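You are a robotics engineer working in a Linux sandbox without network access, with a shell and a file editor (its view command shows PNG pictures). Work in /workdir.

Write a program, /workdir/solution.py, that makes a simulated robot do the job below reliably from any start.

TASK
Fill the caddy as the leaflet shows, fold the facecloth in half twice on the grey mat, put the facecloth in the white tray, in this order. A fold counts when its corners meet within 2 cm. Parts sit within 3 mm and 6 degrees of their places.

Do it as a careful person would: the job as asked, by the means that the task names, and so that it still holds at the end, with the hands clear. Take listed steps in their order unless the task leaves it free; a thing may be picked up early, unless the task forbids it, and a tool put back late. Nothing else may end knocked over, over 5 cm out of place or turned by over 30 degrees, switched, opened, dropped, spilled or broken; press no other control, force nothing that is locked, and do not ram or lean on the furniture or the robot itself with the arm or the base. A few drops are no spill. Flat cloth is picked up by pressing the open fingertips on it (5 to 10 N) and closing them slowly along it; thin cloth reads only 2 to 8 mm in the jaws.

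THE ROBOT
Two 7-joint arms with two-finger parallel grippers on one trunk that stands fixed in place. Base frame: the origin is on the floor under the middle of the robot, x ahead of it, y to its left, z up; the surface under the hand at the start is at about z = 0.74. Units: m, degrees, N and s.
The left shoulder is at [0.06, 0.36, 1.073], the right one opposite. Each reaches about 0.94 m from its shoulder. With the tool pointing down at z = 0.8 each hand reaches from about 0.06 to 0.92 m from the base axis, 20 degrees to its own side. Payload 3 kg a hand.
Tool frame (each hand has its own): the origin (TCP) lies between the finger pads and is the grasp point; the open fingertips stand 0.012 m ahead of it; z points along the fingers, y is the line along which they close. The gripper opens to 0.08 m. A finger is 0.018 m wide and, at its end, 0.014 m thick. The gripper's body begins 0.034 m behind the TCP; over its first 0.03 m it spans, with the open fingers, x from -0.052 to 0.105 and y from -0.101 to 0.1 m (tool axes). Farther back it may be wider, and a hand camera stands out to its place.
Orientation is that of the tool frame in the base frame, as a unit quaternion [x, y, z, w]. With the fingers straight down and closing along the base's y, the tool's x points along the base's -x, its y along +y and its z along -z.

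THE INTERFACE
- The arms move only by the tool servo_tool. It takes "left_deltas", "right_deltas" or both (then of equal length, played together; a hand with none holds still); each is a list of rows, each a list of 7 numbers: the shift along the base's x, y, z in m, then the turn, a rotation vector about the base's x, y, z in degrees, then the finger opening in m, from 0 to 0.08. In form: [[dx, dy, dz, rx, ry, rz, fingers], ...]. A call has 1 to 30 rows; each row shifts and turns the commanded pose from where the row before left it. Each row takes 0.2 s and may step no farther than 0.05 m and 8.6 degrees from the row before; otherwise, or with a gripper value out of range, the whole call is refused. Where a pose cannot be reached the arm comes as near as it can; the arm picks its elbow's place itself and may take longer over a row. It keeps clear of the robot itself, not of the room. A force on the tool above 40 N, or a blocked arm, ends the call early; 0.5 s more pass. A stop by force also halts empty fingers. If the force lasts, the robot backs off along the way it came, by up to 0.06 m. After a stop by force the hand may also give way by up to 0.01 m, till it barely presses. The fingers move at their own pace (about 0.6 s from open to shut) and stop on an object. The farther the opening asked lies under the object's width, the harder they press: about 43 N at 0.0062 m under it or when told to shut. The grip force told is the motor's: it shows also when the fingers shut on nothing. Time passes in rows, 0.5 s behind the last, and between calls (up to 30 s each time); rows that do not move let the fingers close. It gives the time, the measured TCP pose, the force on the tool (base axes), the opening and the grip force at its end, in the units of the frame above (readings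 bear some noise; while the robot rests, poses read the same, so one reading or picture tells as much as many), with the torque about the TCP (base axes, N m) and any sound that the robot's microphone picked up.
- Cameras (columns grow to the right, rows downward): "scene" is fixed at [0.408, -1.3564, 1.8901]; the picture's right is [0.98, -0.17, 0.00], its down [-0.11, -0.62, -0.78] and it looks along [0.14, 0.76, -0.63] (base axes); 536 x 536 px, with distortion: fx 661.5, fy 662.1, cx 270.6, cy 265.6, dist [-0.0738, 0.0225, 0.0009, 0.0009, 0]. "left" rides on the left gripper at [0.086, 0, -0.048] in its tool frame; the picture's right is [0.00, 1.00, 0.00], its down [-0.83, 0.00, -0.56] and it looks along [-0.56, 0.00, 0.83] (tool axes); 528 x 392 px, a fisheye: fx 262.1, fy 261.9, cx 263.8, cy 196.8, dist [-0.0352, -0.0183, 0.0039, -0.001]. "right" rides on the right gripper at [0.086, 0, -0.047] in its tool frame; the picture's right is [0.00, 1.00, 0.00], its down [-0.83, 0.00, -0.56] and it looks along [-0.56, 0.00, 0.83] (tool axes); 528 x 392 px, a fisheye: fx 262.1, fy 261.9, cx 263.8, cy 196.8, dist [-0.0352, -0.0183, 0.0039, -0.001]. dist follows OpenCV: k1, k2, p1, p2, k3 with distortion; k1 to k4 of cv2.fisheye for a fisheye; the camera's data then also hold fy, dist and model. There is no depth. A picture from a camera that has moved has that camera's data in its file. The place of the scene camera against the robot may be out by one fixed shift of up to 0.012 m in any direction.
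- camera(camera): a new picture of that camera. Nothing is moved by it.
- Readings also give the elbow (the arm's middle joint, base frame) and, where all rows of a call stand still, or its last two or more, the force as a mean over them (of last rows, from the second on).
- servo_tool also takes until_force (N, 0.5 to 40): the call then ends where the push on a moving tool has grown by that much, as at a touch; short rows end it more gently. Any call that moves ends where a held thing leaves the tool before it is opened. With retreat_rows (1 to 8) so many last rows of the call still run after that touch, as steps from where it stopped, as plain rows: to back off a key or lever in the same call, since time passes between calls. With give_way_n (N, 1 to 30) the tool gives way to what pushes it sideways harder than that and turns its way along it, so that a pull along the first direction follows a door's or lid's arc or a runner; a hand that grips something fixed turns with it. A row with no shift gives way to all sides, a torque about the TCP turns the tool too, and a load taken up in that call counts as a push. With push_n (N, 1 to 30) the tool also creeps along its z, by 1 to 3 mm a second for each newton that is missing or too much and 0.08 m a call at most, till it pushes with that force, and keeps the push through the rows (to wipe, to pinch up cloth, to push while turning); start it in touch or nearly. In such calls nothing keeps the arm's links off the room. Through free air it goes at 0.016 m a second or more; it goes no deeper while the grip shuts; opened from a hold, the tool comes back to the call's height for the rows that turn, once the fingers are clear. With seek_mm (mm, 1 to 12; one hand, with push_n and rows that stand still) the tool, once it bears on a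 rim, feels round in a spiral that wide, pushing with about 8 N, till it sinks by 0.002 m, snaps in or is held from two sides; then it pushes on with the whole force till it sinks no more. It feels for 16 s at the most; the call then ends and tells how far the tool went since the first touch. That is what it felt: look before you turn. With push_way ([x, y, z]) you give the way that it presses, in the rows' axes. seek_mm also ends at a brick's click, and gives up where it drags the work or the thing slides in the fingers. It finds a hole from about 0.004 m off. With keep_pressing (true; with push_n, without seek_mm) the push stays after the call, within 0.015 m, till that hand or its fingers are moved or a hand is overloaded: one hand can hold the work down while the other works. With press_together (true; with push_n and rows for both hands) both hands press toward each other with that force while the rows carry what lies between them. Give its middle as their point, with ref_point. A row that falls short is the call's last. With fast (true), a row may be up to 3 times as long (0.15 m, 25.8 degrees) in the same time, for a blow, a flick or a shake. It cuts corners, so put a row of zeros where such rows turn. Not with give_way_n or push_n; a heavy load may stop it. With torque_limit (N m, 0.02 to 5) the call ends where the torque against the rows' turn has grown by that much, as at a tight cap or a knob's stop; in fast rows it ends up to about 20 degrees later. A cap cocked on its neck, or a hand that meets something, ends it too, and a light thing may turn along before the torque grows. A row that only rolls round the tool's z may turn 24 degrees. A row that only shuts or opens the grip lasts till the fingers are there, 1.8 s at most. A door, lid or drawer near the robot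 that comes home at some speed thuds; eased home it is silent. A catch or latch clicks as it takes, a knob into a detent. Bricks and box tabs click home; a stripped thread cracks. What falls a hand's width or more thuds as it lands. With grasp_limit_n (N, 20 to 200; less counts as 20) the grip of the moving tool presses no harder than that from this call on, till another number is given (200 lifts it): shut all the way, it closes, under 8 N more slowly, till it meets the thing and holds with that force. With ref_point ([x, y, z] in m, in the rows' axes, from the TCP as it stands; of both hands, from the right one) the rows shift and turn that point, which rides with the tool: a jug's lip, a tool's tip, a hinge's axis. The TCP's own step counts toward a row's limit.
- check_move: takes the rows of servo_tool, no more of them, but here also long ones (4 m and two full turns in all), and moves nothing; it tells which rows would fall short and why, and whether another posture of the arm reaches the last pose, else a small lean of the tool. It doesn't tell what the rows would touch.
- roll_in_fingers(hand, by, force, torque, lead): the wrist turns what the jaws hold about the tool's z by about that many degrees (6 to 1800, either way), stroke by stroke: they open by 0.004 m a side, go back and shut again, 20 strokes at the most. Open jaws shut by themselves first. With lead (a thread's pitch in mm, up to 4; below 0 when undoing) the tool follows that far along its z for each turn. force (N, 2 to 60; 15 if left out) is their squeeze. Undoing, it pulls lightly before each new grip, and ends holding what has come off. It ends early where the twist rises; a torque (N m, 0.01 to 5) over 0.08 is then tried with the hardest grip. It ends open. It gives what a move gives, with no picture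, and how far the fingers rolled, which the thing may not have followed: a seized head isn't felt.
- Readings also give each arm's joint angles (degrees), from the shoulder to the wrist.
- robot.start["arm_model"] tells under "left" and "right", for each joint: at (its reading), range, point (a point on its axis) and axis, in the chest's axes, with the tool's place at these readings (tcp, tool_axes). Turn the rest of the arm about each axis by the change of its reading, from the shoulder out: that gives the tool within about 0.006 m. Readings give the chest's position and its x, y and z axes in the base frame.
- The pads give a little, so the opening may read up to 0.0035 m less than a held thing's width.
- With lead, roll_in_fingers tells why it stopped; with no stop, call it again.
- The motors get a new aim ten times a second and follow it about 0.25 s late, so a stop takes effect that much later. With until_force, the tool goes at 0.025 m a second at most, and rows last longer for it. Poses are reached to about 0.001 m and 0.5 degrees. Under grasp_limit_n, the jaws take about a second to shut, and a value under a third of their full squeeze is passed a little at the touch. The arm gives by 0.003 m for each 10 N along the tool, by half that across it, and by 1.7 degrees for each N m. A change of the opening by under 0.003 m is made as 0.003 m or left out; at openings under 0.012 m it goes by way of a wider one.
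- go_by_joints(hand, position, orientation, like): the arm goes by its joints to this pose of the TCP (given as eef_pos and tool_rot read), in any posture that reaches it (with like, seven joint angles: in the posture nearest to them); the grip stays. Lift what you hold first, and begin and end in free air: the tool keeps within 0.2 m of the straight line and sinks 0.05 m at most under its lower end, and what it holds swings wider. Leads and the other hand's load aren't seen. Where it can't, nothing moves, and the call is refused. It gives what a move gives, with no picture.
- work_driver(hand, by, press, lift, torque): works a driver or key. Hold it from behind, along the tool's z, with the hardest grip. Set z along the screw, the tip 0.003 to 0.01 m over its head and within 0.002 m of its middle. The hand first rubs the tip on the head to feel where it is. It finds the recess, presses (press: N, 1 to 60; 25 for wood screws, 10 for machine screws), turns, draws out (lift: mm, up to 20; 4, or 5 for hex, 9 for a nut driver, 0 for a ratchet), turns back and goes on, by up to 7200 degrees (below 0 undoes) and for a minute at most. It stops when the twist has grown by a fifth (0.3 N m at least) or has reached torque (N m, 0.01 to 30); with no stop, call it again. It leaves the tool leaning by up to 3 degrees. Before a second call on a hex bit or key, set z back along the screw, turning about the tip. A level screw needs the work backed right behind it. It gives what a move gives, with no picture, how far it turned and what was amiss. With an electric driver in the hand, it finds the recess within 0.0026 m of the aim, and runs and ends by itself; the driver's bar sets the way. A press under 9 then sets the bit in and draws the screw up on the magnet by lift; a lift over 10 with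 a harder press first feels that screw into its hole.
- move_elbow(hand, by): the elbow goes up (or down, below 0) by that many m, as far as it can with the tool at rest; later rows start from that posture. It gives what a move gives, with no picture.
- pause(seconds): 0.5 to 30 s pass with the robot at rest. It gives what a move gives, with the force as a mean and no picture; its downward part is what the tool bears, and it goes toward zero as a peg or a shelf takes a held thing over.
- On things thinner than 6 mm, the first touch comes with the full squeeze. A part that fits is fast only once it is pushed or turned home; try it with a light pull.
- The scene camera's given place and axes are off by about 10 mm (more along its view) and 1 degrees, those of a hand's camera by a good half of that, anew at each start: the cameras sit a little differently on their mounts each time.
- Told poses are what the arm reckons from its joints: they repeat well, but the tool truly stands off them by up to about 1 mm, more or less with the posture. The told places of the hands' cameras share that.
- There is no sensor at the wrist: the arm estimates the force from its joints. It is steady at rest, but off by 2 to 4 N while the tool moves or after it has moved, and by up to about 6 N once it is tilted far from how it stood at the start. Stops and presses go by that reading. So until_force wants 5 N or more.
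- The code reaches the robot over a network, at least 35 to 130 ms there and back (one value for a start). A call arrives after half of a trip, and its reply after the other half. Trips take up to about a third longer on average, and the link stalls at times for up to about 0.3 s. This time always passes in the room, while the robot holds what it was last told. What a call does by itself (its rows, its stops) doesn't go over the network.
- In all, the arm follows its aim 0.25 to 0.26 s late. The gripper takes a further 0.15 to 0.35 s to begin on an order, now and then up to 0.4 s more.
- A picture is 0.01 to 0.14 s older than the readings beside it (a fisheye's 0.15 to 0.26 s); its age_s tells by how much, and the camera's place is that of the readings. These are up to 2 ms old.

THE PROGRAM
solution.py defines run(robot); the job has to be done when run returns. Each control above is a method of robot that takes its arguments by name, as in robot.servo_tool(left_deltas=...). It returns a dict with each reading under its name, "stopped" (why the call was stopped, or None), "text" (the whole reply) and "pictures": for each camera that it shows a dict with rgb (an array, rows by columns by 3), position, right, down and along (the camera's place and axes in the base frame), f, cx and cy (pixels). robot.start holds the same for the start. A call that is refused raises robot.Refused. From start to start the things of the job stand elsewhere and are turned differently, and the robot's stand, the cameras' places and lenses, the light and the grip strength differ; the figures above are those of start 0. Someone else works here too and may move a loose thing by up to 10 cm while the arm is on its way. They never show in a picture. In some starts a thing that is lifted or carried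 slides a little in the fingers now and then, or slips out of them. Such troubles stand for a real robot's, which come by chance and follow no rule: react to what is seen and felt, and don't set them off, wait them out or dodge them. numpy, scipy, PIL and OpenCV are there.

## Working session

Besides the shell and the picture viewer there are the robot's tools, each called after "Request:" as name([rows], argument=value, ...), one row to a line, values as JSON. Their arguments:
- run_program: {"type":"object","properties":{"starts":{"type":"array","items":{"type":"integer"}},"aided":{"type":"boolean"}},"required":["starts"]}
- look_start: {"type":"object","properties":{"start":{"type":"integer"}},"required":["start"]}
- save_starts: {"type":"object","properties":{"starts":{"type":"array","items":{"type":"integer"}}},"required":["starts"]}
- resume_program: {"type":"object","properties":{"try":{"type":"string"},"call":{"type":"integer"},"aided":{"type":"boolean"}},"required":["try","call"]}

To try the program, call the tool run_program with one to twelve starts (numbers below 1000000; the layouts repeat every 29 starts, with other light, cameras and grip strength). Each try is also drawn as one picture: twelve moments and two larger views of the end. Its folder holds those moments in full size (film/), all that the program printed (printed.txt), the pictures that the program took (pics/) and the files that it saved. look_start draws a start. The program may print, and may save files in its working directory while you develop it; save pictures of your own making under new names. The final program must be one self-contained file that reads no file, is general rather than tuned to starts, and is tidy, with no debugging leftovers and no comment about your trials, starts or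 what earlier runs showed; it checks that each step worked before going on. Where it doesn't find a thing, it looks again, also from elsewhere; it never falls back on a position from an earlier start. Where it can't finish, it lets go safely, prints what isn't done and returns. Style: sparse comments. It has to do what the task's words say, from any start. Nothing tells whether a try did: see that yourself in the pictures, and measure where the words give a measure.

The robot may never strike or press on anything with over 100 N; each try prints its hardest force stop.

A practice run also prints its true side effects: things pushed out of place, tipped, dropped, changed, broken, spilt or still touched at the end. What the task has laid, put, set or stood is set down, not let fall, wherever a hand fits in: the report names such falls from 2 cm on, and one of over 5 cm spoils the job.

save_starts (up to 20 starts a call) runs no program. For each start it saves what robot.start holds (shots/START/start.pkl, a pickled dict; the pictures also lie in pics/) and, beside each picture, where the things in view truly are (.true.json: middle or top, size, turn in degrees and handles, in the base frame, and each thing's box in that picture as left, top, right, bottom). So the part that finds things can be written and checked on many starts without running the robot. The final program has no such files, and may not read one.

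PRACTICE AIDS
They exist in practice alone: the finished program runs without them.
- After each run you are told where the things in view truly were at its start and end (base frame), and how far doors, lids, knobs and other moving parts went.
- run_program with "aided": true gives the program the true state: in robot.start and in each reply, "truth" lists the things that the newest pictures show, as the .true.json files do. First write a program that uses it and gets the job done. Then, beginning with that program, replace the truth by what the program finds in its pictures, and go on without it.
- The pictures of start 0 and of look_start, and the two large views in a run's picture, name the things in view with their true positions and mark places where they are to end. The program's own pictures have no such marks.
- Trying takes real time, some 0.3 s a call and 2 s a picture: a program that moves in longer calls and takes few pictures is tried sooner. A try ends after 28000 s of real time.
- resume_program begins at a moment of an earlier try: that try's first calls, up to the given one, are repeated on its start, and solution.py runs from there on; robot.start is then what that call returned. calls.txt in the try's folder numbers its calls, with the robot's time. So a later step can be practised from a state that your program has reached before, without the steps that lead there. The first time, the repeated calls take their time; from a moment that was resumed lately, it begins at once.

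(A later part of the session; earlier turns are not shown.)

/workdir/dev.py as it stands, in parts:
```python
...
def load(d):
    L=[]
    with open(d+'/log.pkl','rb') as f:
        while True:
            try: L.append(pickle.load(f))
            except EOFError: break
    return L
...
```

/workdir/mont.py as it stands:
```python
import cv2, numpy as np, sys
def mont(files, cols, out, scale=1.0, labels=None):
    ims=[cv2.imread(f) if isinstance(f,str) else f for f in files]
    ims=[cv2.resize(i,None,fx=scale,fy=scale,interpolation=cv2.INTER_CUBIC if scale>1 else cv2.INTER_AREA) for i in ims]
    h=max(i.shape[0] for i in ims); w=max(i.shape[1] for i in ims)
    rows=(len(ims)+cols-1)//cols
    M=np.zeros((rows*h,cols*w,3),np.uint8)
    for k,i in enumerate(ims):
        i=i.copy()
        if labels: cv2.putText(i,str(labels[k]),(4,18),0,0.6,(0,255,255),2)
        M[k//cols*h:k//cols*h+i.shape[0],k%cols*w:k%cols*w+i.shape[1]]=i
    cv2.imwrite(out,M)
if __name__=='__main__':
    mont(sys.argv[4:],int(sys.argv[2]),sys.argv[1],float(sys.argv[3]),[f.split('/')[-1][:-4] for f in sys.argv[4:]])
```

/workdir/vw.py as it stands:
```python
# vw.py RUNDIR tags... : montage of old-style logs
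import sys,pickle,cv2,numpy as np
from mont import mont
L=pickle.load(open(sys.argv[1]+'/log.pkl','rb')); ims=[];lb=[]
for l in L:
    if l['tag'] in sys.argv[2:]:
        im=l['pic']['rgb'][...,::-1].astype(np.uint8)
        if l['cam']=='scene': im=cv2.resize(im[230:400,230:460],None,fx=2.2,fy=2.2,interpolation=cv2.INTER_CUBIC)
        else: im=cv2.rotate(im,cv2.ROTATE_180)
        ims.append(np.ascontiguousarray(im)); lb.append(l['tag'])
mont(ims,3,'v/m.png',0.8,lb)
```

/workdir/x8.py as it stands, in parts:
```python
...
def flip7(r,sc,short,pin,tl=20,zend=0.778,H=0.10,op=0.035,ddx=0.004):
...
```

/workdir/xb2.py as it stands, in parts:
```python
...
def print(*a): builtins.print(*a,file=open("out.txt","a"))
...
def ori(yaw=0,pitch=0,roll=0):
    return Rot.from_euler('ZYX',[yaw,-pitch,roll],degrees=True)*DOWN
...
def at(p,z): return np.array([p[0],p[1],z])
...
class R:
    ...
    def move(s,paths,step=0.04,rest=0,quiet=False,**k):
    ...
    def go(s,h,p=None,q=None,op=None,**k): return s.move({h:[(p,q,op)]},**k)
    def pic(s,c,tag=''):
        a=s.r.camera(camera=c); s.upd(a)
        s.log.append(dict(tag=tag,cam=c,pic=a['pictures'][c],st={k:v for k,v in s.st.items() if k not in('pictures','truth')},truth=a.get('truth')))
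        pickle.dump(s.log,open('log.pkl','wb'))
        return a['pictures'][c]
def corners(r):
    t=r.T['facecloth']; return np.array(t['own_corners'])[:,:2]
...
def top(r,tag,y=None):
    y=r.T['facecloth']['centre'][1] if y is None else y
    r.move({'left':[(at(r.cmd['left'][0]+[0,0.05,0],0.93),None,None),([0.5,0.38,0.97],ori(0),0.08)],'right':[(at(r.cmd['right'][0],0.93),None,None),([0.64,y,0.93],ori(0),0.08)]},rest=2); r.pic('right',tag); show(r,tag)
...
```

```bash
cd /workdir; cat >> x10.py <<'EOF'
def rel(r):
    c=corners(r); return f"{np.round((c-c[1])*1000).astype(int)[[0,2,3]].tolist()} max {round(1000*max(np.linalg.norm(a-b) for a in c for b in c))} c1 {np.round(c[1]*1000).astype(int).tolist()} top {r.T['facecloth']['top_z']}"
def omega(r,P,yaw,w,f,n=10,h='right'):
    r.move({h:[(at(P,0.83),ori(yaw),w),(at(P,0.795),None,None)]},quiet=True); r.move({h:[(at(P,0.776),None,None)]},step=0.008,quiet=True)
    r.move({h:[(None,None,w)]*6},push_n=f,push_way=[0,0,-1],quiet=True); z0=r.cmd[h][0][2]
    r.move({h:[(None,None,max(0,w*(1-i/n))) for i in range(1,n+1)]+[(None,None,0)]*3},push_n=f,push_way=[0,0,-1],quiet=True)
    r.go(h,op=0,rest=2,quiet=True); return z0,r.cmd[h][0][2],r.st[h+'_opening']
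def unomega(r,w,f,h='right'):
    r.move({h:[(None,None,0)]*4},push_n=f,push_way=[0,0,-1],quiet=True)
    r.move({h:[(None,None,o) for o in np.linspace(0.025,w,9)]+[(None,None,w)]*3},push_n=f,push_way=[0,0,-1],quiet=True)
    r.go(h,at(r.cmd[h][0],0.83),step=0.015,quiet=True)
def trial(r,w,f,dx,dy,yaw,extra=0.004):
    c=corners(r); P=c[1]+[-0.064+dx,0.072+dy]
    z0,z1,op=omega(r,P,yaw,w,f); unomega(r,min(w+extra,0.08),f); r.pic('right','t')
    print('TRIAL',(w,f,dx,dy,yaw),round(z0,4),round(z1,4),'op',op,rel(r))
EOF
cat > x5.py <<'EOF'

def run(robot):
    r=R(robot); r.pic('right','start'); print(rel(r))
    A=[(0.07,10,0,0,0),(0.07,10,-0.03,0,0),(0.07,16,0,0,0),(0.07,10,0,0.025,-90),(0.07,10,0,0,-90),(0.055,10,-0.03,0,0),(0.07,6,0,0,0),(0.07,10,-0.045,0,0),(0.07,10,-0.015,0.015,45),(0.07,10,-0.015,0.015,-45)]
    if corners(r)[1][1]<-0.25: A=A[::-1]
    for a in A: trial(r,*a)
EOF
cat xb2.py x2.py x7.py x8.py x10.py x5.py > solution.py; python3 -m py_compile solution.py
```

```text
(no output)
```

Request:
resume_program(try="030_start0", call=28, aided=true)

```text
start 0: the program ran to its end; ended at 227 s after 91 calls; force stops 0; side effects: none; picture: runs/053_start0/film.png
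truly, at the start (base frame, m): manicure caddy middle [0.792, 0.342, 0.752], turned 83.0 degrees; hand mist bottle middle [0.736, 0.498, 0.783], turned 88.0 degrees; cotton pad jar middle [0.603, 0.276, 0.765], turned -163.0 degrees; buffer block middle [0.83, 0.144, 0.782], turned -1.0 degrees; hand balm tub middle [0.605, 0.152, 0.766], turned -49.0 degrees; finger bowl middle [0.561, 0.355, 0.757], turned -81.0 degrees; cuticle oil dropper middle [0.676, 0.507, 0.775], turned 61.0 degrees; scrubbing brush middle [0.7, 0.133, 0.752], turned 173.0 degrees; wooden jar lid middle [0.529, -0.31, 0.753], turned 125.0 degrees; facecloth middle [0.693, -0.086, 0.743], its own corners [[0.53, 0.054, 0.743], [0.563, -0.246, 0.743], [0.845, -0.221, 0.743], [0.813, 0.078, 0.744]], 100% lying open; grey mat top [0.695, -0.06, 0.74], turned -90.0 degrees; tray top [0.736, -0.393, 0.744], turned -90.0 degrees; white tray middle [0.736, -0.393, 0.755], turned -90.0 degrees
truly, at the end (base frame, m): manicure caddy middle [0.792, 0.342, 0.752], turned 83.0 degrees; hand mist bottle middle [0.736, 0.498, 0.783], turned 88.0 degrees; cotton pad jar middle [0.603, 0.276, 0.765], turned -163.0 degrees; buffer block middle [0.83, 0.144, 0.782], turned -1.0 degrees; hand balm tub middle [0.605, 0.152, 0.766], turned -49.0 degrees; finger bowl middle [0.561, 0.355, 0.757], turned -81.0 degrees; cuticle oil dropper middle [0.676, 0.507, 0.775], turned 61.0 degrees; scrubbing brush middle [0.7, 0.133, 0.752], turned 173.0 degrees; wooden jar lid middle [0.529, -0.31, 0.753], turned 125.0 degrees; facecloth middle [0.667, -0.154, 0.752], its own corners [[0.724, -0.215, 0.762], [0.726, -0.223, 0.743], [0.744, -0.227, 0.743], [0.732, -0.236, 0.755]], 28% lying open; grey mat top [0.695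, -0.06, 0.74], turned -90.0 degrees; tray top [0.736, -0.393, 0.744], turned -90.0 degrees; white tray middle [0.736, -0.393, 0.755], turned -90.0 degrees; manicure leaflet middle [1.023, -0.044, 0.873], turned -76.0 degrees
```

Request:
resume_program(try="030_start24", call=28, aided=true)

```text
start 24: the program ran to its end; ended at 229 s after 91 calls; force stops 0; side effects: none; picture: runs/054_start24/film.png
truly, at the start (base frame, m): manicure caddy middle [0.789, 0.262, 0.752], turned -85.0 degrees; hand mist bottle middle [0.596, 0.359, 0.783], turned -112.0 degrees; cotton pad jar middle [0.663, 0.27, 0.765], turned -13.0 degrees; buffer block middle [0.675, 0.187, 0.782], turned -11.0 degrees; hand balm tub middle [0.564, 0.215, 0.766], turned -46.0 degrees; finger bowl middle [0.746, 0.45, 0.757], turned -36.0 degrees; cuticle oil dropper middle [0.542, 0.35, 0.775], turned -130.0 degrees; scrubbing brush middle [0.635, 0.107, 0.752], turned 130.0 degrees; wooden jar lid middle [0.54, -0.427, 0.753], turned -79.0 degrees; facecloth middle [0.716, -0.131, 0.743], its own corners [[0.558, 0.013, 0.743], [0.581, -0.287, 0.743], [0.864, -0.271, 0.743], [0.841, 0.029, 0.744]], 100% lying open; grey mat top [0.695, -0.11, 0.74], turned -90.0 degrees; tray top [0.709, -0.396, 0.744], turned -90.0 degrees; white tray middle [0.709, -0.396, 0.755], turned -90.0 degrees
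truly, at the end (base frame, m): manicure caddy middle [0.789, 0.262, 0.752], turned -85.0 degrees; hand mist bottle middle [0.596, 0.359, 0.783], turned -112.0 degrees; cotton pad jar middle [0.663, 0.27, 0.765], turned -13.0 degrees; buffer block middle [0.675, 0.187, 0.782], turned -11.0 degrees; hand balm tub middle [0.564, 0.215, 0.766], turned -46.0 degrees; finger bowl middle [0.746, 0.45, 0.757], turned -36.0 degrees; cuticle oil dropper middle [0.542, 0.35, 0.775], turned -130.0 degrees; scrubbing brush middle [0.635, 0.107, 0.752], turned 130.0 degrees; wooden jar lid middle [0.54, -0.427, 0.753], turned -79.0 degrees; facecloth middle [0.667, -0.199, 0.752], its own corners [[0.736, -0.25, 0.761], [0.733, -0.267, 0.743], [0.741, -0.27, 0.748], [0.732, -0.275, 0.757]], 28% lying open; grey mat top [0.695, -0.11, 0.74], turned -90.0 degrees; tray top [0.709, -0.396, 0.744], turned -90.0 degrees; white tray middle [0.709, -0.396, 0.755], turned -90.0 degrees; manicure leaflet middle [1.0, 0.115, 0.873], turned -84.0 degrees
```

```bash
cd /workdir; cat runs/053_*/out.txt runs/054_*/out.txt | cut -c1-200
```

```text
[[-2, -3], [14, -4], [5, -19]] max 20 c1 [718, -222] top 0.79
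TRIAL (0.07, 10, 0, 0, 0) 0.767 0.7676 op 0.0155 [[0, 3], [14, -5], [4, -16]] max 19 c1 [720, -224] top 0.789
TRIAL (0.07, 10, -0.03, 0, 0) 0.7668 0.7676 op 0.0155 [[-2, 1], [14, -4], [3, -16]] max 18 c1 [721, -223] top 0.777
TRIAL (0.07, 16, 0, 0, 0) 0.7649 0.7667 op 0.0169 [[-3, 2], [13, -5], [2, -17]] max 20 c1 [721, -223] top 0.78
TRIAL (0.07, 10, 0, 0.025, -90) 0.7663 0.7658 op 0.0148 [[2, 6], [13, -6], [1, -17]] max 23 c1 [719, -224] top 0.777
TRIAL (0.07, 10, 0, 0, -90) 0.767 0.766 op 0.013 [[2, 7], [16, -5], [7, -15]] max 23 c1 [719, -226] top 0.782
TRIAL (0.055, 10, -0.03, 0, 0) 0.7661 0.7674 op 0.0112 [[-1, 6], [16, -4], [8, -14]] max 22 c1 [722, -224] top 0.781
TRIAL (0.07, 6, 0, 0, 0) 0.7681 0.7686 op 0.0148 [[-1, 7], [15, -4], [7, -14]] max 22 c1 [723, -223] top 0.784
TRIAL (0.07, 10, -0.045, 0, 0) 0.768 0.7672 op 0.0166 [[2, 7], [16, -5], [7, -13]] max 21 c1 [722, -224] top 0.778
TRIAL (0.07, 10, -0.015, 0.015, 45) 0.766 0.7658 op 0.0108 [[0, 7], [16, -4], [6, -13]] max 21 c1 [725, -224] top 0.785
TRIAL (0.07, 10, -0.015, 0.015, -45) 0.7661 0.7653 op 0.0122 [[-2, 8], [18, -4], [6, -13]] max 23 c1 [726, -223] top 0.783
[[-1, 5], [11, -4], [2, -14]] max 19 c1 [723, -269] top 0.779
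TRIAL (0.07, 10, -0.015, 0.015, -45) 0.7666 0.7652 op 0.0094 [[-1, 6], [11, -4], [0, -13]] max 19 c1 [720, -270] top 0.775
TRIAL (0.07, 10, -0.015, 0.015, 45) 0.7652 0.765 op 0.012 [[-3, 7], [10, -3], [-4, -12]] max 19 c1 [723, -271] top 0.776
TRIAL (0.07, 10, -0.045, 0, 0) 0.7658 0.7671 op 0.0151 [[-3, 10], [9, -2], [-5, -11]] max 21 c1 [726, -267] top 0.772
TRIAL (0.07, 6, 0, 0, 0) 0.7686 0.7671 op 0.0164 [[-3, 11], [9, -3], [-5, -11]] max 22 c1 [728, -265] top 0.775
TRIAL (0.055, 10, -0.03, 0, 0) 0.7657 0.7659 op 0.0135 [[-6, 12], [9, -2], [-5, -10]] max 22 c1 [731, -263] top 0.775
TRIAL (0.07, 10, 0, 0, -90) 0.7656 0.77 op 0.0169 [[6, 15], [10, -2], [1, -10]] max 25 c1 [729, -263] top 0.772
TRIAL (0.07, 10, 0, 0.025, -90) 0.7655 0.7656 op 0.0159 [[8, 15], [9, -3], [-2, -10]] max 27 c1 [728, -265] top 0.773
TRIAL (0.07, 16, 0, 0, 0) 0.764 0.7635 op 0.0187 [[5, 15], [8, -3], [-2, -10]] max 26 c1 [730, -264] top 0.776
TRIAL (0.07, 10, -0.03, 0, 0) 0.7656 0.7664 op 0.0161 [[5, 16], [8, -3], [-1, -9]] max 26 c1 [732, -266] top 0.775
TRIAL (0.07, 10, 0, 0, 0) 0.7667 0.7646 op 0.0177 [[3, 17], [8, -3], [-1, -8]] max 25 c1 [733, -267] top 0.775
```

```bash
cd /workdir; cat >> x10.py <<'EOF'
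def pairs(r):
    c=corners(r); return f"L{np.round((c[3]-c[0])*1000).astype(int).tolist()} R{np.round((c[2]-c[1])*1000).astype(int).tolist()} c0 {np.round(c[0]*1000).astype(int).tolist()} c1 {np.round(c[1]*1000).astype(int).tolist()} z{[round(p[2]*1000) for p in r.T['facecloth']['own_corners']]}"
def shove(r,by,z=0.0075,dx=-0.035,op=0.03):
    h='right'; c=corners(r); P=np.array([c[0][0]+dx,c[0][1]-0.004+0.0025+0.009])
    r.move({h:[(at(P+[0,0.012],0.80),ori(-90),op)]},quiet=True); r.move({h:[(at(P+[0,0.012],0.7525+z),None,None)]},step=0.012,rest=1,quiet=True)
    r.move({h:[(at(P-[0,by],0.7525+z),None,None)]},step=0.004,rest=2,quiet=True); r.pic(h,'shoved'); a=pairs(r)
    r.move({h:[(at(P-[0,by-0.006],0.7525+z),None,None),(at(P-[0,by-0.006],0.80),None,None)]},step=0.012,rest=2,quiet=True); r.pic(h,'after')
    print('SHOVE',by,z,dx,op,a,'->',pairs(r))
EOF
cat > x5.py <<'EOF'

def run(robot):
    r=R(robot); r.pic('right','start'); print(pairs(r)); top(r,'top1')
    for by in (0.006,0.012,0.018): shove(r,by)
    flip7(r,(7,0.036,0.004,0.035),0.018,0); print(rel(r))
EOF
cat xb2.py x2.py x7.py x8.py x10.py x5.py > solution.py; python3 -m py_compile solution.py
```

```text
(no output)
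```

Request:
resume_program(try="019_start25", call=13, aided=true)

```text
start 25: the program ran to its end; ended at 87 s after 33 calls; force stops 0; side effects: none; picture: runs/055_start25/film.png
truly, at the start (base frame, m): manicure caddy middle [0.776, 0.332, 0.752], turned -97.0 degrees; hand mist bottle middle [0.64, 0.391, 0.783], turned 154.0 degrees; cotton pad jar middle [0.832, 0.083, 0.765], turned 73.0 degrees; buffer block middle [0.632, 0.154, 0.782], turned 178.0 degrees; hand balm tub middle [0.56, 0.09, 0.766], turned -67.0 degrees; finger bowl middle [0.567, 0.406, 0.757], turned 118.0 degrees; cuticle oil dropper middle [0.582, 0.29, 0.775], turned 141.0 degrees; scrubbing brush middle [0.586, 0.219, 0.752], turned -179.0 degrees; wooden jar lid middle [0.539, -0.348, 0.753], turned -177.0 degrees; facecloth middle [0.675, -0.118, 0.743], its own corners [[0.522, 0.032, 0.743], [0.535, -0.269, 0.743], [0.819, -0.262, 0.743], [0.805, 0.038, 0.744]], 100% lying open; grey mat top [0.695, -0.11, 0.74], turned -90.0 degrees; tray top [0.731, -0.43, 0.744], turned -77.0 degrees; white tray middle [0.731, -0.43, 0.755], turned -77.0 degrees
truly, at the end (base frame, m): manicure caddy middle [0.776, 0.332, 0.752], turned -97.0 degrees; hand mist bottle middle [0.64, 0.391, 0.783], turned 154.0 degrees; cotton pad jar middle [0.832, 0.083, 0.765], turned 73.0 degrees; buffer block middle [0.632, 0.154, 0.782], turned 178.0 degrees; hand balm tub middle [0.56, 0.09, 0.766], turned -67.0 degrees; finger bowl middle [0.567, 0.406, 0.757], turned 118.0 degrees; cuticle oil dropper middle [0.582, 0.29, 0.775], turned 141.0 degrees; scrubbing brush middle [0.586, 0.219, 0.752], turned -179.0 degrees; wooden jar lid middle [0.539, -0.348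, 0.753], turned -177.0 degrees; facecloth middle [0.665, -0.187, 0.753], its own corners [[0.73, -0.248, 0.764], [0.724, -0.249, 0.743], [0.735, -0.252, 0.748], [0.736, -0.266, 0.754]], 29% lying open; grey mat top [0.695, -0.11, 0.74], turned -90.0 degrees; tray top [0.731, -0.43, 0.744], turned -77.0 degrees; white tray middle [0.731, -0.43, 0.755], turned -77.0 degrees; manicure leaflet middle [1.044, -0.058, 0.873], turned -108.0 degrees
```

```bash
cd /workdir; cat runs/055_*/out.txt | cut -c1-220; python3 vw.py runs/055_start25 shoved 2pinched 2down top2
```

```text
L[6, -4] R[11, -3] c0 [719, 44] c1 [720, -257] z[743, 744, 749, 749]
40.8  l [0.5  0.38 0.97] e[-0.4  0.3  0.4] F[-0.8, 0.0, 0.4] op0.08 g0.0 r [ 0.64  -0.112  0.93 ] e[0.2 0.2 0. ] F[1.0, -1.2, -1.4] op0.0796 g0.0 
## top1 [[719, 44], [720, -257], [731, -260], [725, 40]] top 0.76 open 0.54 | pairs [[6.0, -4.0], [11.0, -3.0]] max 304
SHOVE 0.006 0.0075 -0.035 0.03 L[6, -8] R[11, -3] c0 [719, 44] c1 [720, -257] z[743, 744, 749, 748] -> L[6, -5] R[11, -3] c0 [719, 44] c1 [720, -257] z[743, 744, 749, 749]
SHOVE 0.012 0.0075 -0.035 0.03 L[4, -12] R[11, -3] c0 [720, 42] c1 [720, -257] z[743, 744, 749, 746] -> L[4, -6] R[11, -3] c0 [720, 44] c1 [720, -257] z[743, 744, 749, 748]
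SHOVE 0.018 0.0075 -0.035 0.03 L[1, -14] R[11, -3] c0 [722, 36] c1 [720, -257] z[743, 744, 749, 746] -> L[4, -6] R[11, -3] c0 [721, 42] c1 [720, -257] z[743, 744, 749, 747]
68.6  r [0.69  0.031 0.777] e[0.5 0.5 0.6] F[-0.5, -0.5, -2.9] op0.0422 g0.1 
70.6  r [0.69  0.031 0.753] e[0.5 0.4 4.8] F[-3.4, -3.9, 5.7] op0.042 g0.1 
73.8  r [0.69  0.014 0.751] e[1.7 2.6 7.4] F[-0.7, 3.0, 9.3] op0.0068 g17.6 
74.7  r [0.69  0.014 0.751] e[1.7 2.6 7.4] F[-0.9, 3.1, 9.3] op0.0068 g17.4 
80.7  r [ 0.698 -0.234  0.778] e[-2.  -3.  -6.2] F[-2.3, -1.0, 1.7] op0.0056 g14.9 
82.7  r [ 0.696 -0.237  0.772] e[ 0.1  0.3 -0.2] F[-0.8, -0.7, 0.3] op0.0346 g0.0 
84.3  r [ 0.696 -0.277  0.812] e[ 0.6  0.8 -0.7] F[-1.0, -0.6, 0.3] op0.0344 g0.1 
86.6  l [0.5  0.38 0.97] e[0.  0.3 0. ] F[-0.3, 1.4, -1.2] op0.08 g0.1 r [ 0.64  -0.187  0.93 ] e[ 0.7  0.7 -0.4] F[0.2, -0.9, -2.0] op0.08 g0.0 
## top2 [[730, -248], [724, -249], [735, -252], [736, -266]] top 0.778 open 0.29 | pairs [[6.0, -18.0], [11.0, -3.0]] max 21
[[6, 1], [11, -3], [12, -17]] max 21 c1 [724, -249] top 0.778
```

```bash
cd /workdir; for d in runs/01[0-9]_* runs/02[0-8]_*; do l=$(grep -m1 "## top1" $d/out.txt | sed 's/.*pairs//'); [ -n "$l" ] && echo "${d#runs/} $(grep -m1 VAR $d/out.txt | cut -c1-60) $l"; done
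```

```text
013_start0 VAR (0.045, 0.012, 0.5, (0.048, 0.028), 0.03)  [[66.0, -4.0], [49.0, 4.0]] max 302
013_start2 VAR (0.045, 0.012, 0.5, (0.048, 0.028), 0)  [[-11.0, -6.0], [-20.0, -7.0]] max 294
013_start20 VAR (0.05, 0.01, 0.5, (0.052, 0.03), 0)  [[-10.0, -6.0], [68.0, 33.0]] max 289
013_start22 VAR (0.06, 0.012, 0.5, (0.06, 0.035), 0)  [[11.0, -4.0], [5.0, 7.0]] max 294
013_start25 VAR (0.06, 0.012, 0.5, (0.06, 0.035), 0.04)  [[8.0, 12.0], [-25.0, 12.0]] max 302
013_start7 VAR (0.05, 0.01, 1, (0.052, 0.03), 0.03)  [[87.0, -5.0], [-6.0, 13.0]] max 299
014_start20 VAR (0.05, 0.02, 0, 0.08)  [[12.0, -3.0], [15.0, -3.0]] max 305
014_start22 VAR (0.05, 0.015, 20, 0.06)  [[6.0, -5.0], [15.0, -3.0]] max 305
014_start5 VAR (0.06, 0.025, 10, 0.06)  [[9.0, -5.0], [16.0, -4.0]] max 306
014_start7 VAR (0.06, 0.015, 20, 0.07)  [[5.0, -4.0], [14.0, -4.0]] max 305
015_start0 VAR ('m', (0.06, -0.03, 0.01, 0.03), 0)  [[3.0, -5.0], [6.0, -4.0]] max 306
015_start1 VAR ('e', (0.045, 0.01, 0.02), 0)  [[3.0, -6.0], [12.0, -5.0]] max 307
015_start2 VAR ('m', (0.05, 0, 0.012, 0.05), 90)  [[3.0, -5.0], [9.0, -4.0]] max 305
015_start22 VAR ('m', (0.06, 0.03, 0.01, 0.03), 0)  [[4.0, -5.0], [8.0, -4.0]] max 305
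015_start25 VAR ('e', (0.05, 0.025, 0.02), 90)  [[3.0, -5.0], [5.0, -5.0]] max 306
016_start0 VAR ((0.002, 0.014), (0.05, 0.0, 0.004, 20), ((0.03, -0.012)  [[4.0, -20.0], [-27.0, -19.0]] max 318
016_start1 VAR ((0, 0.016), (0.055, 0.02, 0.004, 0), ((0.012, -0.03), 9  [[4.0, -21.0], [1.0, -23.0]] max 319
016_start2 VAR ((-0.003, 0.019), (0.055, 0.035, 0.01, 20), ((0.022, -0.  [[8.0, -23.0], [2.0, -28.0]] max 321
016_start24 VAR ((0.0, 0.016), (0.05, 0.02, 0.01, 20), ((0, 0), 0, 0.07,  [[7.0, -22.0], [-30.0, -22.0]] max 322
016_start25 VAR ((-0.005, 0.021), (0.05, 0.02, 0.01, 0), ((0, 0), 45, 0.  [[10.0, -23.0], [2.0, -24.0]] max 319
017_start0 VAR ((45, (0.003, 0.003)), (0.055, -0.012, 0.005, 60, 0.03))  [[5.0, -3.0], [20.0, -2.0]] max 303
017_start1 VAR ((60, (0.0, 0.003)), (0.055, 0.015, 0.003, 60, 0.03))  [[10.0, -4.0], [16.0, -3.0]] max 304
017_start2 VAR ((60, (0.003, 0.005)), (0.055, 0, 0.005, 60, 0.03))  [[5.0, -3.0], [15.0, -3.0]] max 303
017_start24 VAR ((45, (0.003, 0.005)), (0.055, 0, 0.005, 45, 0.03))  [[7.0, -3.0], [12.0, -4.0]] max 304
018_start0 VAR ('left', 0.055, 0, 0.012, 5)  [[8.0, -5.0], [14.0, -4.0]] max 306
018_start1 VAR ('left', 0.06, 0.015, 0.015, 3)  [[6.0, -3.0], [10.0, -4.0]] max 304
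018_start2 VAR ('right', 0.06, 0.015, 0.015, 3)  [[7.0, -5.0], [11.0, -3.0]] max 305
018_start24 VAR ('right', 0.055, 0, 0.012, 5)  [[5.0, -4.0], [11.0, -4.0]] max 305
019_start0 VAR (0, 60) flip2 (0.05, 0.01, 0.01, 0)  [[9.0, -12.0], [21.0, -2.0]] max 303
019_start1 VAR (-45, 60) flip2 (0.05, 0.03, 0.01, 0)  [[8.0, -9.0], [15.0, -3.0]] max 303
019_start2 VAR (60, 60) hang2 (0.055, 0, 0.005, 60)  [[-8.0, -1.0], [5.0, 0.0]] max 301
019_start22 VAR (45, 45) hang2 (0.055, 0.025, 0.005, 85)  [[10.0, -6.0], [10.0, -5.0]] max 307
019_start24 VAR (80, 80) hang2 (0.055, 0, 0.005, 85)  [[15.0, -8.0], [49.0, -18.0]] max 298
019_start25 VAR (0, 0) flip2 (0.055, -0.01, 0.012, 0)  [[6.0, -4.0], [11.0, -3.0]] max 304
022_start0 VAR (0, 0.032, 0.007, 0.015)  [[10.0, -6.0], [14.0, -5.0]] max 307
022_start1 VAR (0, 0.038, 0.007, 0.02)  [[8.0, -4.0], [14.0, -2.0]] max 304
022_start2 VAR (0, 0.045, 0.007, 0.015, 0, 0.792, 0.06)  [[5.0, -3.0], [13.0, -4.0]] max 304
022_start22 VAR (0, 0.045, -0.004, 0.015, 10)  [[4.0, -4.0], [8.0, -3.0]] max 305
022_start24 VAR (0, 0.034, -0.002, 0.02, 12)  [[6.0, -4.0], [7.0, -3.0]] max 305
022_start25 VAR (1, 0.045, 0.009, 0.015)  [[2.0, -2.0], [11.0, -2.0]] max 303
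023_start0 VAR (0.044, 0.012, 0.015, 0.784, 1)  [[9.0, -4.0], [8.0, -5.0]] max 304
023_start1 VAR (0.044, 0.012, 0.015, 0.784, 1)  [[7.0, -3.0], [15.0, -3.0]] max 304
023_start2 VAR (0.044, 0.012, 0.015, 0.784, 1)  [[7.0, -4.0], [13.0, -4.0]] max 305
023_start22 VAR (0.04, 0.013, 0.02, 0.784, 1)  [[2.0, -3.0], [8.0, -3.0]] max 304
023_start24 VAR (0.04, 0.013, 0.02, 0.784, 1)  [[4.0, -4.0], [8.0, -4.0]] max 305
023_start25 VAR (0.044, 0.012, 0.015, 0.779, 0)  [[8.0, -5.0], [12.0, -4.0]] max 305
024_start0 VAR (0.06, -0.03, 0.003)  [[7.0, -4.0], [10.0, -3.0]] max 304
024_start1 VAR (0.06, -0.045, 0.003)  [[4.0, -4.0], [10.0, -4.0]] max 305
024_start2 VAR (0.05, -0.04, 0.003)  [[5.0, -4.0], [12.0, -4.0]] max 305
024_start22 VAR (0.07, -0.04, 0.003)  [[7.0, -6.0], [11.0, -5.0]] max 307
024_start24 VAR (0.06, -0.03, 0.01, 0.03)  [[3.0, -4.0], [13.0, -5.0]] max 305
024_start25 VAR (0.06, -0.055, 0.003, 0.02)  [[5.0, -4.0], [7.0, -4.0]] max 305
025_start0 VAR (0.06, -0.045, 0.017)  [[8.0, -8.0], [4.0, -7.0]] max 308
025_start1 VAR (0.06, -0.045, 0.017)  [[5.0, -19.0], [-23.0, -18.0]] max 319
025_start2 VAR (0.06, -0.045, 0.017)  [[4.0, -18.0], [5.0, -29.0]] max 317
025_start22 VAR (0.06, -0.053, 0.017)  [[8.0, -19.0], [7.0, -22.0]] max 317
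025_start24 VAR (0.06, -0.053, 0.017)  [[3.0, -6.0], [9.0, -5.0]] max 307
025_start25 VAR (0.06, -0.053, 0.017)  [[7.0, -19.0], [7.0, -23.0]] max 317
026_start0 VAR ((0.08, 0.003, 0.006), (0.08, 0, 0.006))  [[6.0, -5.0], [5.0, -5.0]] max 305
026_start1 VAR ((0.08, 0.003, 0.009), (0.08, 0, 0.01))  [[1.0, -9.0], [30.0, -9.0]] max 307
026_start2 VAR ((0.08, 0.003, 0.012), (0.07, 0, 0.008))  [[6.0, -18.0], [35.0, -22.0]] max 314
026_start22 VAR ((0.08, 0.006, 0.012), (0.08, -0.012, 0.008))  [[5.0, -16.0], [22.0, -15.0]] max 309
026_start24 VAR ((0.07, 0.003, 0.01), (0.07, -0.012, 0.008))  [[8.0, -18.0], [6.0, -17.0]] max 309
026_start25 VAR ((0.08, 0.003, 0.01, 35, 0.785), (0.08, 0, 0.006, 35, 0.  [[1.0, -4.0], [41.0, -2.0]] max 297
027_start0 VAR ((0.055, 0.003, 0.006), (0.06, -0.045, 0.012))  [[5.0, -7.0], [12.0, -5.0]] max 307
027_start1 VAR ((0.08, 0.005, 0.008), (0.07, -0.045, 0.012))  [[7.0, -22.0], [20.0, -23.0]] max 314
027_start24 VAR ((0.055, 0.002, 0.005), (0.06, 0, 0.01))  [[8.0, -8.0], [10.0, -5.0]] max 306
027_start25 VAR ((0.08, 0.006, 0.009), (0.07, -0.045, 0.004))  [[7.0, -17.0], [-27.0, -17.0]] max 317
028_start0 VAR (0.05, 0, 70)  [[9.0, -5.0], [14.0, -4.0]] max 305
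028_start1 VAR (0.05, 0.025, 70)  [[6.0, -4.0], [12.0, -3.0]] max 304
028_start22 VAR (0.04, 0.035, 45)  [[2.0, -4.0], [14.0, -4.0]] max 305
028_start24 VAR (0.05, 0, 30)  [[3.0, -4.0], [13.0, -5.0]] max 305grep: runs/010_start22/out.txt: No such file or directory
grep: runs/010_start25/out.txt: No such file or directory
```

```bash
cd /workdir; cat >> x10.py <<'EOF'
def shovex(r,to,z=0.0065,dy=0.035,op=0.03):
    h='right'; c=corners(r); P=np.array([c[1][0]+0.0025+0.009+to,c[1][1]+dy]); S=np.array([c[2][0]+0.02,P[1]])
    r.move({h:[(at(S,0.80),ori(0),op)]},quiet=True); r.move({h:[(at(S,0.7525+z),None,None)]},step=0.012,rest=1,quiet=True)
    r.move({h:[(at(P,0.7525+z),None,None)]},step=0.004,rest=2,quiet=True); r.pic(h,'shoved'); a=pairs(r)
    r.move({h:[(at(P+[0.006,0],0.7525+z),None,None),(at(P+[0.006,0],0.80),None,None)]},step=0.012,rest=2,quiet=True); r.pic(h,'after')
    print('SHOVEX',to,z,dy,op,a,'->',pairs(r),r.T['facecloth']['top_z'])
def iron2(r,dy,x0,v,f,op=0):
    h='right'; c=corners(r); P=c[1]+[x0,dy]
    r.move({h:[(at(P,0.79),ori(0),op)]},step=0.03,quiet=True); r.move({h:[(at(P,0.766),None,None)]},step=0.008,rest=1,quiet=True)
    r.move({h:[(None,None,None)]*6},push_n=f,push_way=[0,0,-1],quiet=True); z=r.cmd[h][0][2]
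    r.move({h:[(r.cmd[h][0]+at(v,0),None,None)]},step=0.004,rest=1,push_n=f,push_way=[0,0,-1],quiet=True); r.pic(h,'ironed'); a=pairs(r)
    r.go(h,at(P+v,0.80),step=0.012,rest=2,quiet=True); r.pic(h,'after'); print('IRON',dy,x0,v,f,round(z,4),a,'->',pairs(r),r.T['facecloth']['top_z'])
EOF
cat > x5.py <<'EOF'

def run(robot):
    r=R(robot); r.pic('right','start'); print(pairs(r)); top(r,'top1')
    for to in (0.0,-0.006,-0.012): shovex(r,to)
    iron2(r,0.025,-0.122,[-0.015,0],5); iron2(r,0.025,-0.122,[-0.025,0],5); 
    flip7(r,(7,0.036,0.004,0.035),0.018,0); print(rel(r))
EOF
cat xb2.py x2.py x7.py x8.py x10.py x5.py > solution.py; python3 -m py_compile solution.py
```

```text
(no output)
```

Request:
resume_program(try="019_start25", call=13, aided=true)

```text
start 25: the program ran to its end; ended at 103 s after 47 calls; force stops 0; side effects: none; picture: runs/056_start25/film.png
truly, at the start (base frame, m): manicure caddy middle [0.776, 0.332, 0.752], turned -97.0 degrees; hand mist bottle middle [0.64, 0.391, 0.783], turned 154.0 degrees; cotton pad jar middle [0.832, 0.083, 0.765], turned 73.0 degrees; buffer block middle [0.632, 0.154, 0.782], turned 178.0 degrees; hand balm tub middle [0.56, 0.09, 0.766], turned -67.0 degrees; finger bowl middle [0.567, 0.406, 0.757], turned 118.0 degrees; cuticle oil dropper middle [0.582, 0.29, 0.775], turned 141.0 degrees; scrubbing brush middle [0.586, 0.219, 0.752], turned -179.0 degrees; wooden jar lid middle [0.539, -0.348, 0.753], turned -177.0 degrees; facecloth middle [0.675, -0.118, 0.743], its own corners [[0.522, 0.032, 0.743], [0.535, -0.269, 0.743], [0.819, -0.262, 0.743], [0.805, 0.038, 0.744]], 100% lying open; grey mat top [0.695, -0.11, 0.74], turned -90.0 degrees; tray top [0.731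, -0.43, 0.744], turned -77.0 degrees; white tray middle [0.731, -0.43, 0.755], turned -77.0 degrees
truly, at the end (base frame, m): manicure caddy middle [0.776, 0.332, 0.752], turned -97.0 degrees; hand mist bottle middle [0.64, 0.391, 0.783], turned 154.0 degrees; cotton pad jar middle [0.832, 0.083, 0.765], turned 73.0 degrees; buffer block middle [0.632, 0.154, 0.782], turned 178.0 degrees; hand balm tub middle [0.56, 0.09, 0.766], turned -67.0 degrees; finger bowl middle [0.567, 0.406, 0.757], turned 118.0 degrees; cuticle oil dropper middle [0.582, 0.29, 0.775], turned 141.0 degrees; scrubbing brush middle [0.586, 0.219, 0.752], turned -179.0 degrees; wooden jar lid middle [0.539, -0.348, 0.753], turned -177.0 degrees; facecloth middle [0.63, -0.19, 0.753], its own corners [[0.681, -0.264, 0.766], [0.677, -0.263, 0.743], [0.684, -0.269, 0.748], [0.683, -0.282, 0.755]], 28% lying open; grey mat top [0.695, -0.11, 0.74], turned -90.0 degrees; tray top [0.731, -0.43, 0.744], turned -77.0 degrees; white tray middle [0.731, -0.43, 0.755], turned -77.0 degrees; manicure leaflet middle [1.044, -0.058, 0.873], turned -108.0 degrees
```

```bash
cd /workdir; grep -v "^[0-9]" runs/056_*/out.txt | cut -c1-260; python3 vw.py runs/056_start25 shoved ironed top2
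```

```text
L[6, -4] R[11, -3] c0 [719, 44] c1 [720, -257] z[743, 744, 749, 749]
## top1 [[719, 44], [720, -257], [731, -260], [725, 40]] top 0.76 open 0.54 | pairs [[6.0, -4.0], [11.0, -3.0]] max 304
SHOVEX 0.0 0.0065 0.035 0.03 L[6, -5] R[4, -3] c0 [720, 44] c1 [715, -257] z[743, 745, 749, 749] -> L[6, -5] R[10, -3] c0 [720, 44] c1 [720, -257] z[743, 744, 749, 749] 0.76
SHOVEX -0.006 0.0065 0.035 0.03 L[6, -5] R[1, -3] c0 [721, 43] c1 [712, -257] z[743, 743, 748, 749] -> L[6, -5] R[10, -3] c0 [721, 43] c1 [718, -257] z[743, 744, 748, 749] 0.759
SHOVEX -0.012 0.0065 0.035 0.03 L[7, -5] R[4, -3] c0 [722, 41] c1 [702, -257] z[743, 744, 748, 749] -> L[6, -5] R[10, -3] c0 [722, 41] c1 [710, -258] z[743, 744, 748, 749] 0.759
IRON 0.025 -0.122 [-0.015, 0] 5 0.7593 L[6, -6] R[8, -6] c0 [724, 37] c1 [698, -262] z[743, 744, 749, 749] -> L[6, -6] R[8, -6] c0 [724, 37] c1 [698, -262] z[743, 744, 749, 749] 0.759
IRON 0.025 -0.122 [-0.025, 0] 5 0.7595 L[5, -6] R[6, -7] c0 [726, 24] c1 [674, -270] z[743, 743, 749, 749] -> L[5, -6] R[6, -7] c0 [726, 24] c1 [674, -271] z[743, 743, 749, 749] 0.759
## top2 [[681, -264], [677, -263], [684, -269], [683, -282]] top 0.778 open 0.28 | pairs [[2.0, -18.0], [7.0, -6.0]] max 20
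[[4, -1], [7, -6], [6, -19]] max 20 c1 [677, -263] top 0.778
```

View /workdir/v/m.png

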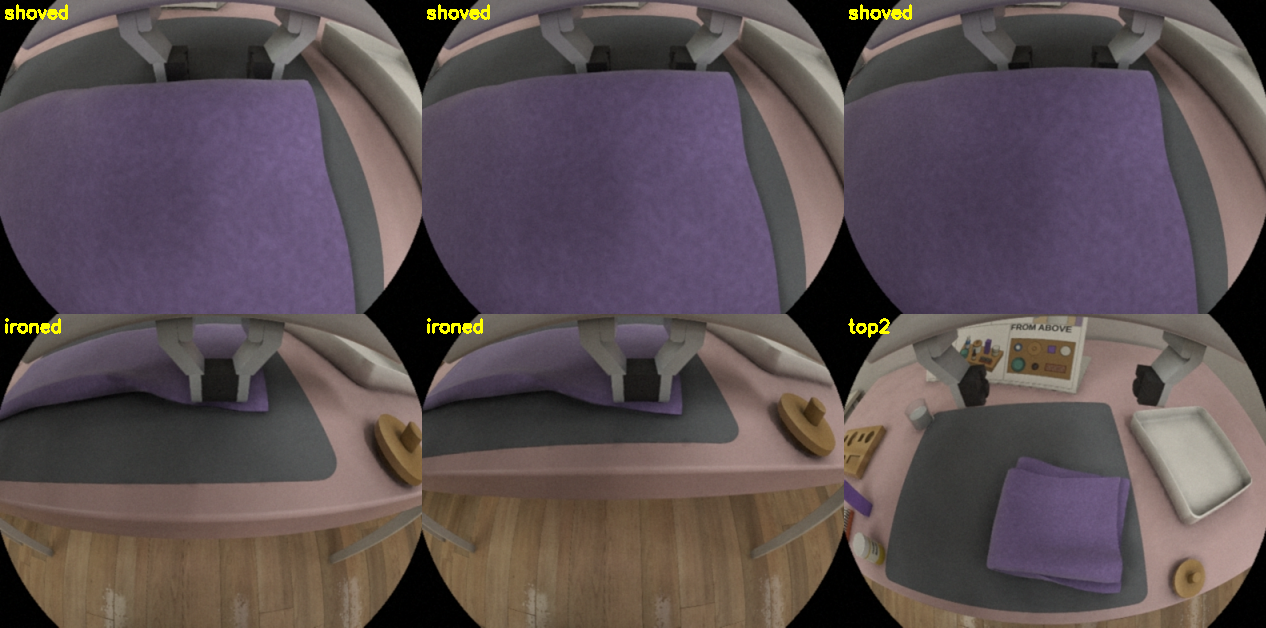

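```bash
cd /workdir; cat >> x10.py <<'EOF'
def trial2(r,w,f,dx,dy,yaw,extra=0.004,fr=10,n=10):
    c=corners(r); P=c[1]+[-0.064+dx,0.072+dy]; h='right'; b=c-c[1]
    z0,z1,op=omega(r,P,yaw,w,f,n); r.go(h,at(P,0.87),step=0.012,rest=3,quiet=True); op2=r.st['right_opening']; r.pic(h,'hang')
    r.move({h:[(at(P,0.85),None,None),(at(P,z1+0.010),None,None)]},step=0.01,rest=2,quiet=True); r.pic(h,'down'); a=rel(r).split(' max')[0]
    unomega(r,min(w+extra,0.08),fr); r.pic('right','t'); c=corners(r)
    print('TRIAL',(w,f,dx,dy,yaw),round(z0,4),round(z1,4),'op',op,op2,'down',a,'end',rel(r).split(' c1')[0],'delta',np.round((c-c[1]-b)*1000).astype(int)[[0,2,3]].tolist())
EOF
cat > x5.py <<'EOF'

def run(robot):
    r=R(robot); r.pic('right','start'); print(rel(r))
    A=[(0.07,18,0,0,0),(0.08,18,0,0,0),(0.07,18,-0.025,0,0),(0.07,25,0,0,0),(0.06,18,0,0,0),(0.07,18,0,0,-90)]
    if corners(r)[1][1]<-0.25: A=[A[i] for i in (1,3,2,0,4,5)]
    for a in A: trial2(r,*a)
EOF
cat xb2.py x2.py x7.py x8.py x10.py x5.py > solution.py; python3 -m py_compile solution.py
```

```text
(no output)
```

Request:
resume_program(try="030_start0", call=28, aided=true)

```text
start 0: the program ran to its end; ended at 209 s after 79 calls; force stops 0; side effects: none; picture: runs/057_start0/film.png
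truly, at the start (base frame, m): manicure caddy middle [0.792, 0.342, 0.752], turned 83.0 degrees; hand mist bottle middle [0.736, 0.498, 0.783], turned 88.0 degrees; cotton pad jar middle [0.603, 0.276, 0.765], turned -163.0 degrees; buffer block middle [0.83, 0.144, 0.782], turned -1.0 degrees; hand balm tub middle [0.605, 0.152, 0.766], turned -49.0 degrees; finger bowl middle [0.561, 0.355, 0.757], turned -81.0 degrees; cuticle oil dropper middle [0.676, 0.507, 0.775], turned 61.0 degrees; scrubbing brush middle [0.7, 0.133, 0.752], turned 173.0 degrees; wooden jar lid middle [0.529, -0.31, 0.753], turned 125.0 degrees; facecloth middle [0.693, -0.086, 0.743], its own corners [[0.53, 0.054, 0.743], [0.563, -0.246, 0.743], [0.845, -0.221, 0.743], [0.813, 0.078, 0.744]], 100% lying open; grey mat top [0.695, -0.06, 0.74], turned -90.0 degrees; tray top [0.736, -0.393, 0.744], turned -90.0 degrees; white tray middle [0.736, -0.393, 0.755], turned -90.0 degrees
truly, at the end (base frame, m): manicure caddy middle [0.792, 0.342, 0.752], turned 83.0 degrees; hand mist bottle middle [0.736, 0.498, 0.783], turned 88.0 degrees; cotton pad jar middle [0.603, 0.276, 0.765], turned -163.0 degrees; buffer block middle [0.83, 0.144, 0.782], turned -1.0 degrees; hand balm tub middle [0.605, 0.152, 0.766], turned -49.0 degrees; finger bowl middle [0.561, 0.355, 0.757], turned -81.0 degrees; cuticle oil dropper middle [0.676, 0.507, 0.775], turned 61.0 degrees; scrubbing brush middle [0.7, 0.133, 0.752], turned 173.0 degrees; wooden jar lid middle [0.529, -0.31, 0.753], turned 125.0 degrees; facecloth middle [0.647, -0.08, 0.761], its own corners [[0.722, -0.118, 0.769], [0.68, -0.072, 0.743], [0.699, -0.079, 0.743], [0.679, -0.096, 0.742]], 23% lying open; grey mat top [0.695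, -0.06, 0.74], turned -90.0 degrees; tray top [0.736, -0.393, 0.744], turned -90.0 degrees; manicure leaflet middle [1.023, -0.044, 0.873], turned -76.0 degrees; white tray middle [0.736, -0.393, 0.755], turned -90.0 degrees
```

Request:
resume_program(try="030_start24", call=28, aided=true)

```text
start 24: the program ran to its end; ended at 198 s after 79 calls; force stops 0; side effects: none; picture: runs/058_start24/film.png
truly, at the start (base frame, m): manicure caddy middle [0.789, 0.262, 0.752], turned -85.0 degrees; hand mist bottle middle [0.596, 0.359, 0.783], turned -112.0 degrees; cotton pad jar middle [0.663, 0.27, 0.765], turned -13.0 degrees; buffer block middle [0.675, 0.187, 0.782], turned -11.0 degrees; hand balm tub middle [0.564, 0.215, 0.766], turned -46.0 degrees; finger bowl middle [0.746, 0.45, 0.757], turned -36.0 degrees; cuticle oil dropper middle [0.542, 0.35, 0.775], turned -130.0 degrees; scrubbing brush middle [0.635, 0.107, 0.752], turned 130.0 degrees; wooden jar lid middle [0.54, -0.427, 0.753], turned -79.0 degrees; facecloth middle [0.716, -0.131, 0.743], its own corners [[0.558, 0.013, 0.743], [0.581, -0.287, 0.743], [0.864, -0.271, 0.743], [0.841, 0.029, 0.744]], 100% lying open; grey mat top [0.695, -0.11, 0.74], turned -90.0 degrees; tray top [0.709, -0.396, 0.744], turned -90.0 degrees; white tray middle [0.709, -0.396, 0.755], turned -90.0 degrees
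truly, at the end (base frame, m): manicure caddy middle [0.789, 0.262, 0.752], turned -85.0 degrees; hand mist bottle middle [0.596, 0.359, 0.783], turned -112.0 degrees; cotton pad jar middle [0.663, 0.27, 0.765], turned -13.0 degrees; buffer block middle [0.675, 0.187, 0.782], turned -11.0 degrees; hand balm tub middle [0.564, 0.215, 0.766], turned -46.0 degrees; finger bowl middle [0.746, 0.45, 0.757], turned -36.0 degrees; cuticle oil dropper middle [0.542, 0.35, 0.775], turned -130.0 degrees; scrubbing brush middle [0.635, 0.107, 0.752], turned 130.0 degrees; wooden jar lid middle [0.54, -0.427, 0.753], turned -79.0 degrees; facecloth middle [0.646, -0.141, 0.761], its own corners [[0.727, -0.188, 0.763], [0.702, -0.152, 0.743], [0.712, -0.161, 0.745], [0.705, -0.184, 0.743]], 23% lying open; grey mat top [0.695, -0.11, 0.74], turned -90.0 degrees; tray top [0.709, -0.396, 0.744], turned -90.0 degrees; white tray middle [0.709, -0.396, 0.755], turned -90.0 degrees; manicure leaflet middle [1.0, 0.115, 0.873], turned -84.0 degrees
```

```bash
cd /workdir; cat runs/057_*/out.txt runs/058_*/out.txt | cut -c1-220
```

```text
[[-2, -3], [14, -4], [5, -19]] max 20 c1 [718, -222] top 0.79
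TRIAL (0.07, 18, 0, 0, 0) 0.765 0.7667 op 0.0162 0.0155 down [[-1, -46], [14, -30], [3, -36]] end [[8, -62], [20, -45], [10, -76]] max 77 delta [[10, -59], [6, -41], [5, -57]]
TRIAL (0.08, 18, 0, 0, 0) 0.7623 0.7631 op 0.0112 0.0112 down [[3, -13], [13, -18], [2, -28]] end [[2, -13], [13, -18], [2, -28]] max 28 delta [[-6, 49], [-7, 27], [-8, 48]]
TRIAL (0.07, 18, -0.025, 0, 0) 0.764 0.7666 op 0.0173 0.0173 down [[8, -69], [4, -11], [-12, -23]] end [[12, -85], [3, -31], [-13, -44]] max 86 delta [[10, -72], [-10, -13], [-15, -16]]
TRIAL (0.07, 25, 0, 0, 0) 0.7616 0.7614 op 0.0 0.0 down [[10, -73], [3, -52], [-13, -69]] end [[13, -75], [1, -28], [-13, -43]] max 76 delta [[1, 10], [-2, 3], [0, 1]]
TRIAL (0.06, 18, 0, 0, 0) 0.7626 0.7645 op 0.0 0.0 down [[12, -45], [3, -23], [-12, -42]] end [[17, -47], [1, -6], [-13, -25]] max 50 delta [[4, 28], [0, 22], [0, 18]]
TRIAL (0.07, 18, 0, 0, -90) 0.7622 0.7609 op 0.0104 0.0101 down [[42, -43], [20, -8], [0, -26]] end [[42, -46], [19, -7], [-1, -24]] max 62 delta [[25, 1], [18, -1], [12, 1]]
[[-1, 5], [11, -4], [2, -14]] max 19 c1 [723, -269] top 0.779
TRIAL (0.08, 18, 0, 0, 0) 0.7636 0.7648 op 0.019 0.0174 down [[-2, -28], [10, -14], [2, -26]] end [[8, -51], [15, -42], [7, -67]] max 67 delta [[9, -56], [4, -38], [5, -53]]
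TRIAL (0.07, 25, 0, 0, 0) 0.7606 0.7618 op 0.013 0.0096 down [[11, -1], [14, -18], [6, -24]] end [[13, -1], [15, -17], [7, -24]] max 25 delta [[5, 50], [0, 25], [0, 43]]
TRIAL (0.07, 18, -0.025, 0, 0) 0.7632 0.7655 op 0.0169 0.0161 down [[10, -61], [6, -26], [-1, -40]] end [[13, -72], [4, -27], [-2, -41]] max 73 delta [[0, -71], [-11, -10], [-9, -17]]
TRIAL (0.07, 18, 0, 0, 0) 0.7639 0.7565 op 0.0 0.0 down [[17, -54], [5, -38], [1, -53]] end [[19, -52], [4, -24], [1, -39]] max 55 delta [[6, 20], [0, 3], [3, 2]]
TRIAL (0.06, 18, 0, 0, 0) 0.7612 0.7601 op 0.0 0.0 down [[18, -28], [4, -24], [4, -55]] end [[20, -30], [4, -10], [5, -35]] max 36 delta [[1, 22], [0, 14], [4, 4]]
TRIAL (0.07, 18, 0, 0, -90) 0.7609 0.7624 op 0.0112 0.0107 down [[24, -33], [12, -18], [3, -40]] end [[25, -36], [10, -9], [3, -32]] max 44 delta [[5, -6], [6, 1], [-2, 3]]
```

```bash
cd /workdir; cat > vw.py <<'EOF'
# vw.py RUNDIR[,RUNDIR] max tags... : montage of old-style logs
import sys,pickle,cv2,numpy as np
from mont import mont
ims=[];lb=[]
for d in sys.argv[1].split(','):
  L=pickle.load(open('runs/'+d+'/log.pkl','rb')); n=0
  for l in L:
    if l['tag'] in sys.argv[3:] and n<int(sys.argv[2]):
        im=l['pic']['rgb'][...,::-1].astype(np.uint8); n+=1
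        if l['cam']=='scene': im=cv2.resize(im[230:400,230:460],None,fx=2.2,fy=2.2,interpolation=cv2.INTER_CUBIC)
        else: im=cv2.rotate(im,cv2.ROTATE_180)
        ims.append(np.ascontiguousarray(im)); lb.append(l['tag'])
mont(ims,3,'v/m.png',0.75,lb)
EOF
python3 vw.py 057_start0,058_start24,031_start25 3 hang down t 3hang top3
```

```text
(no output)
```

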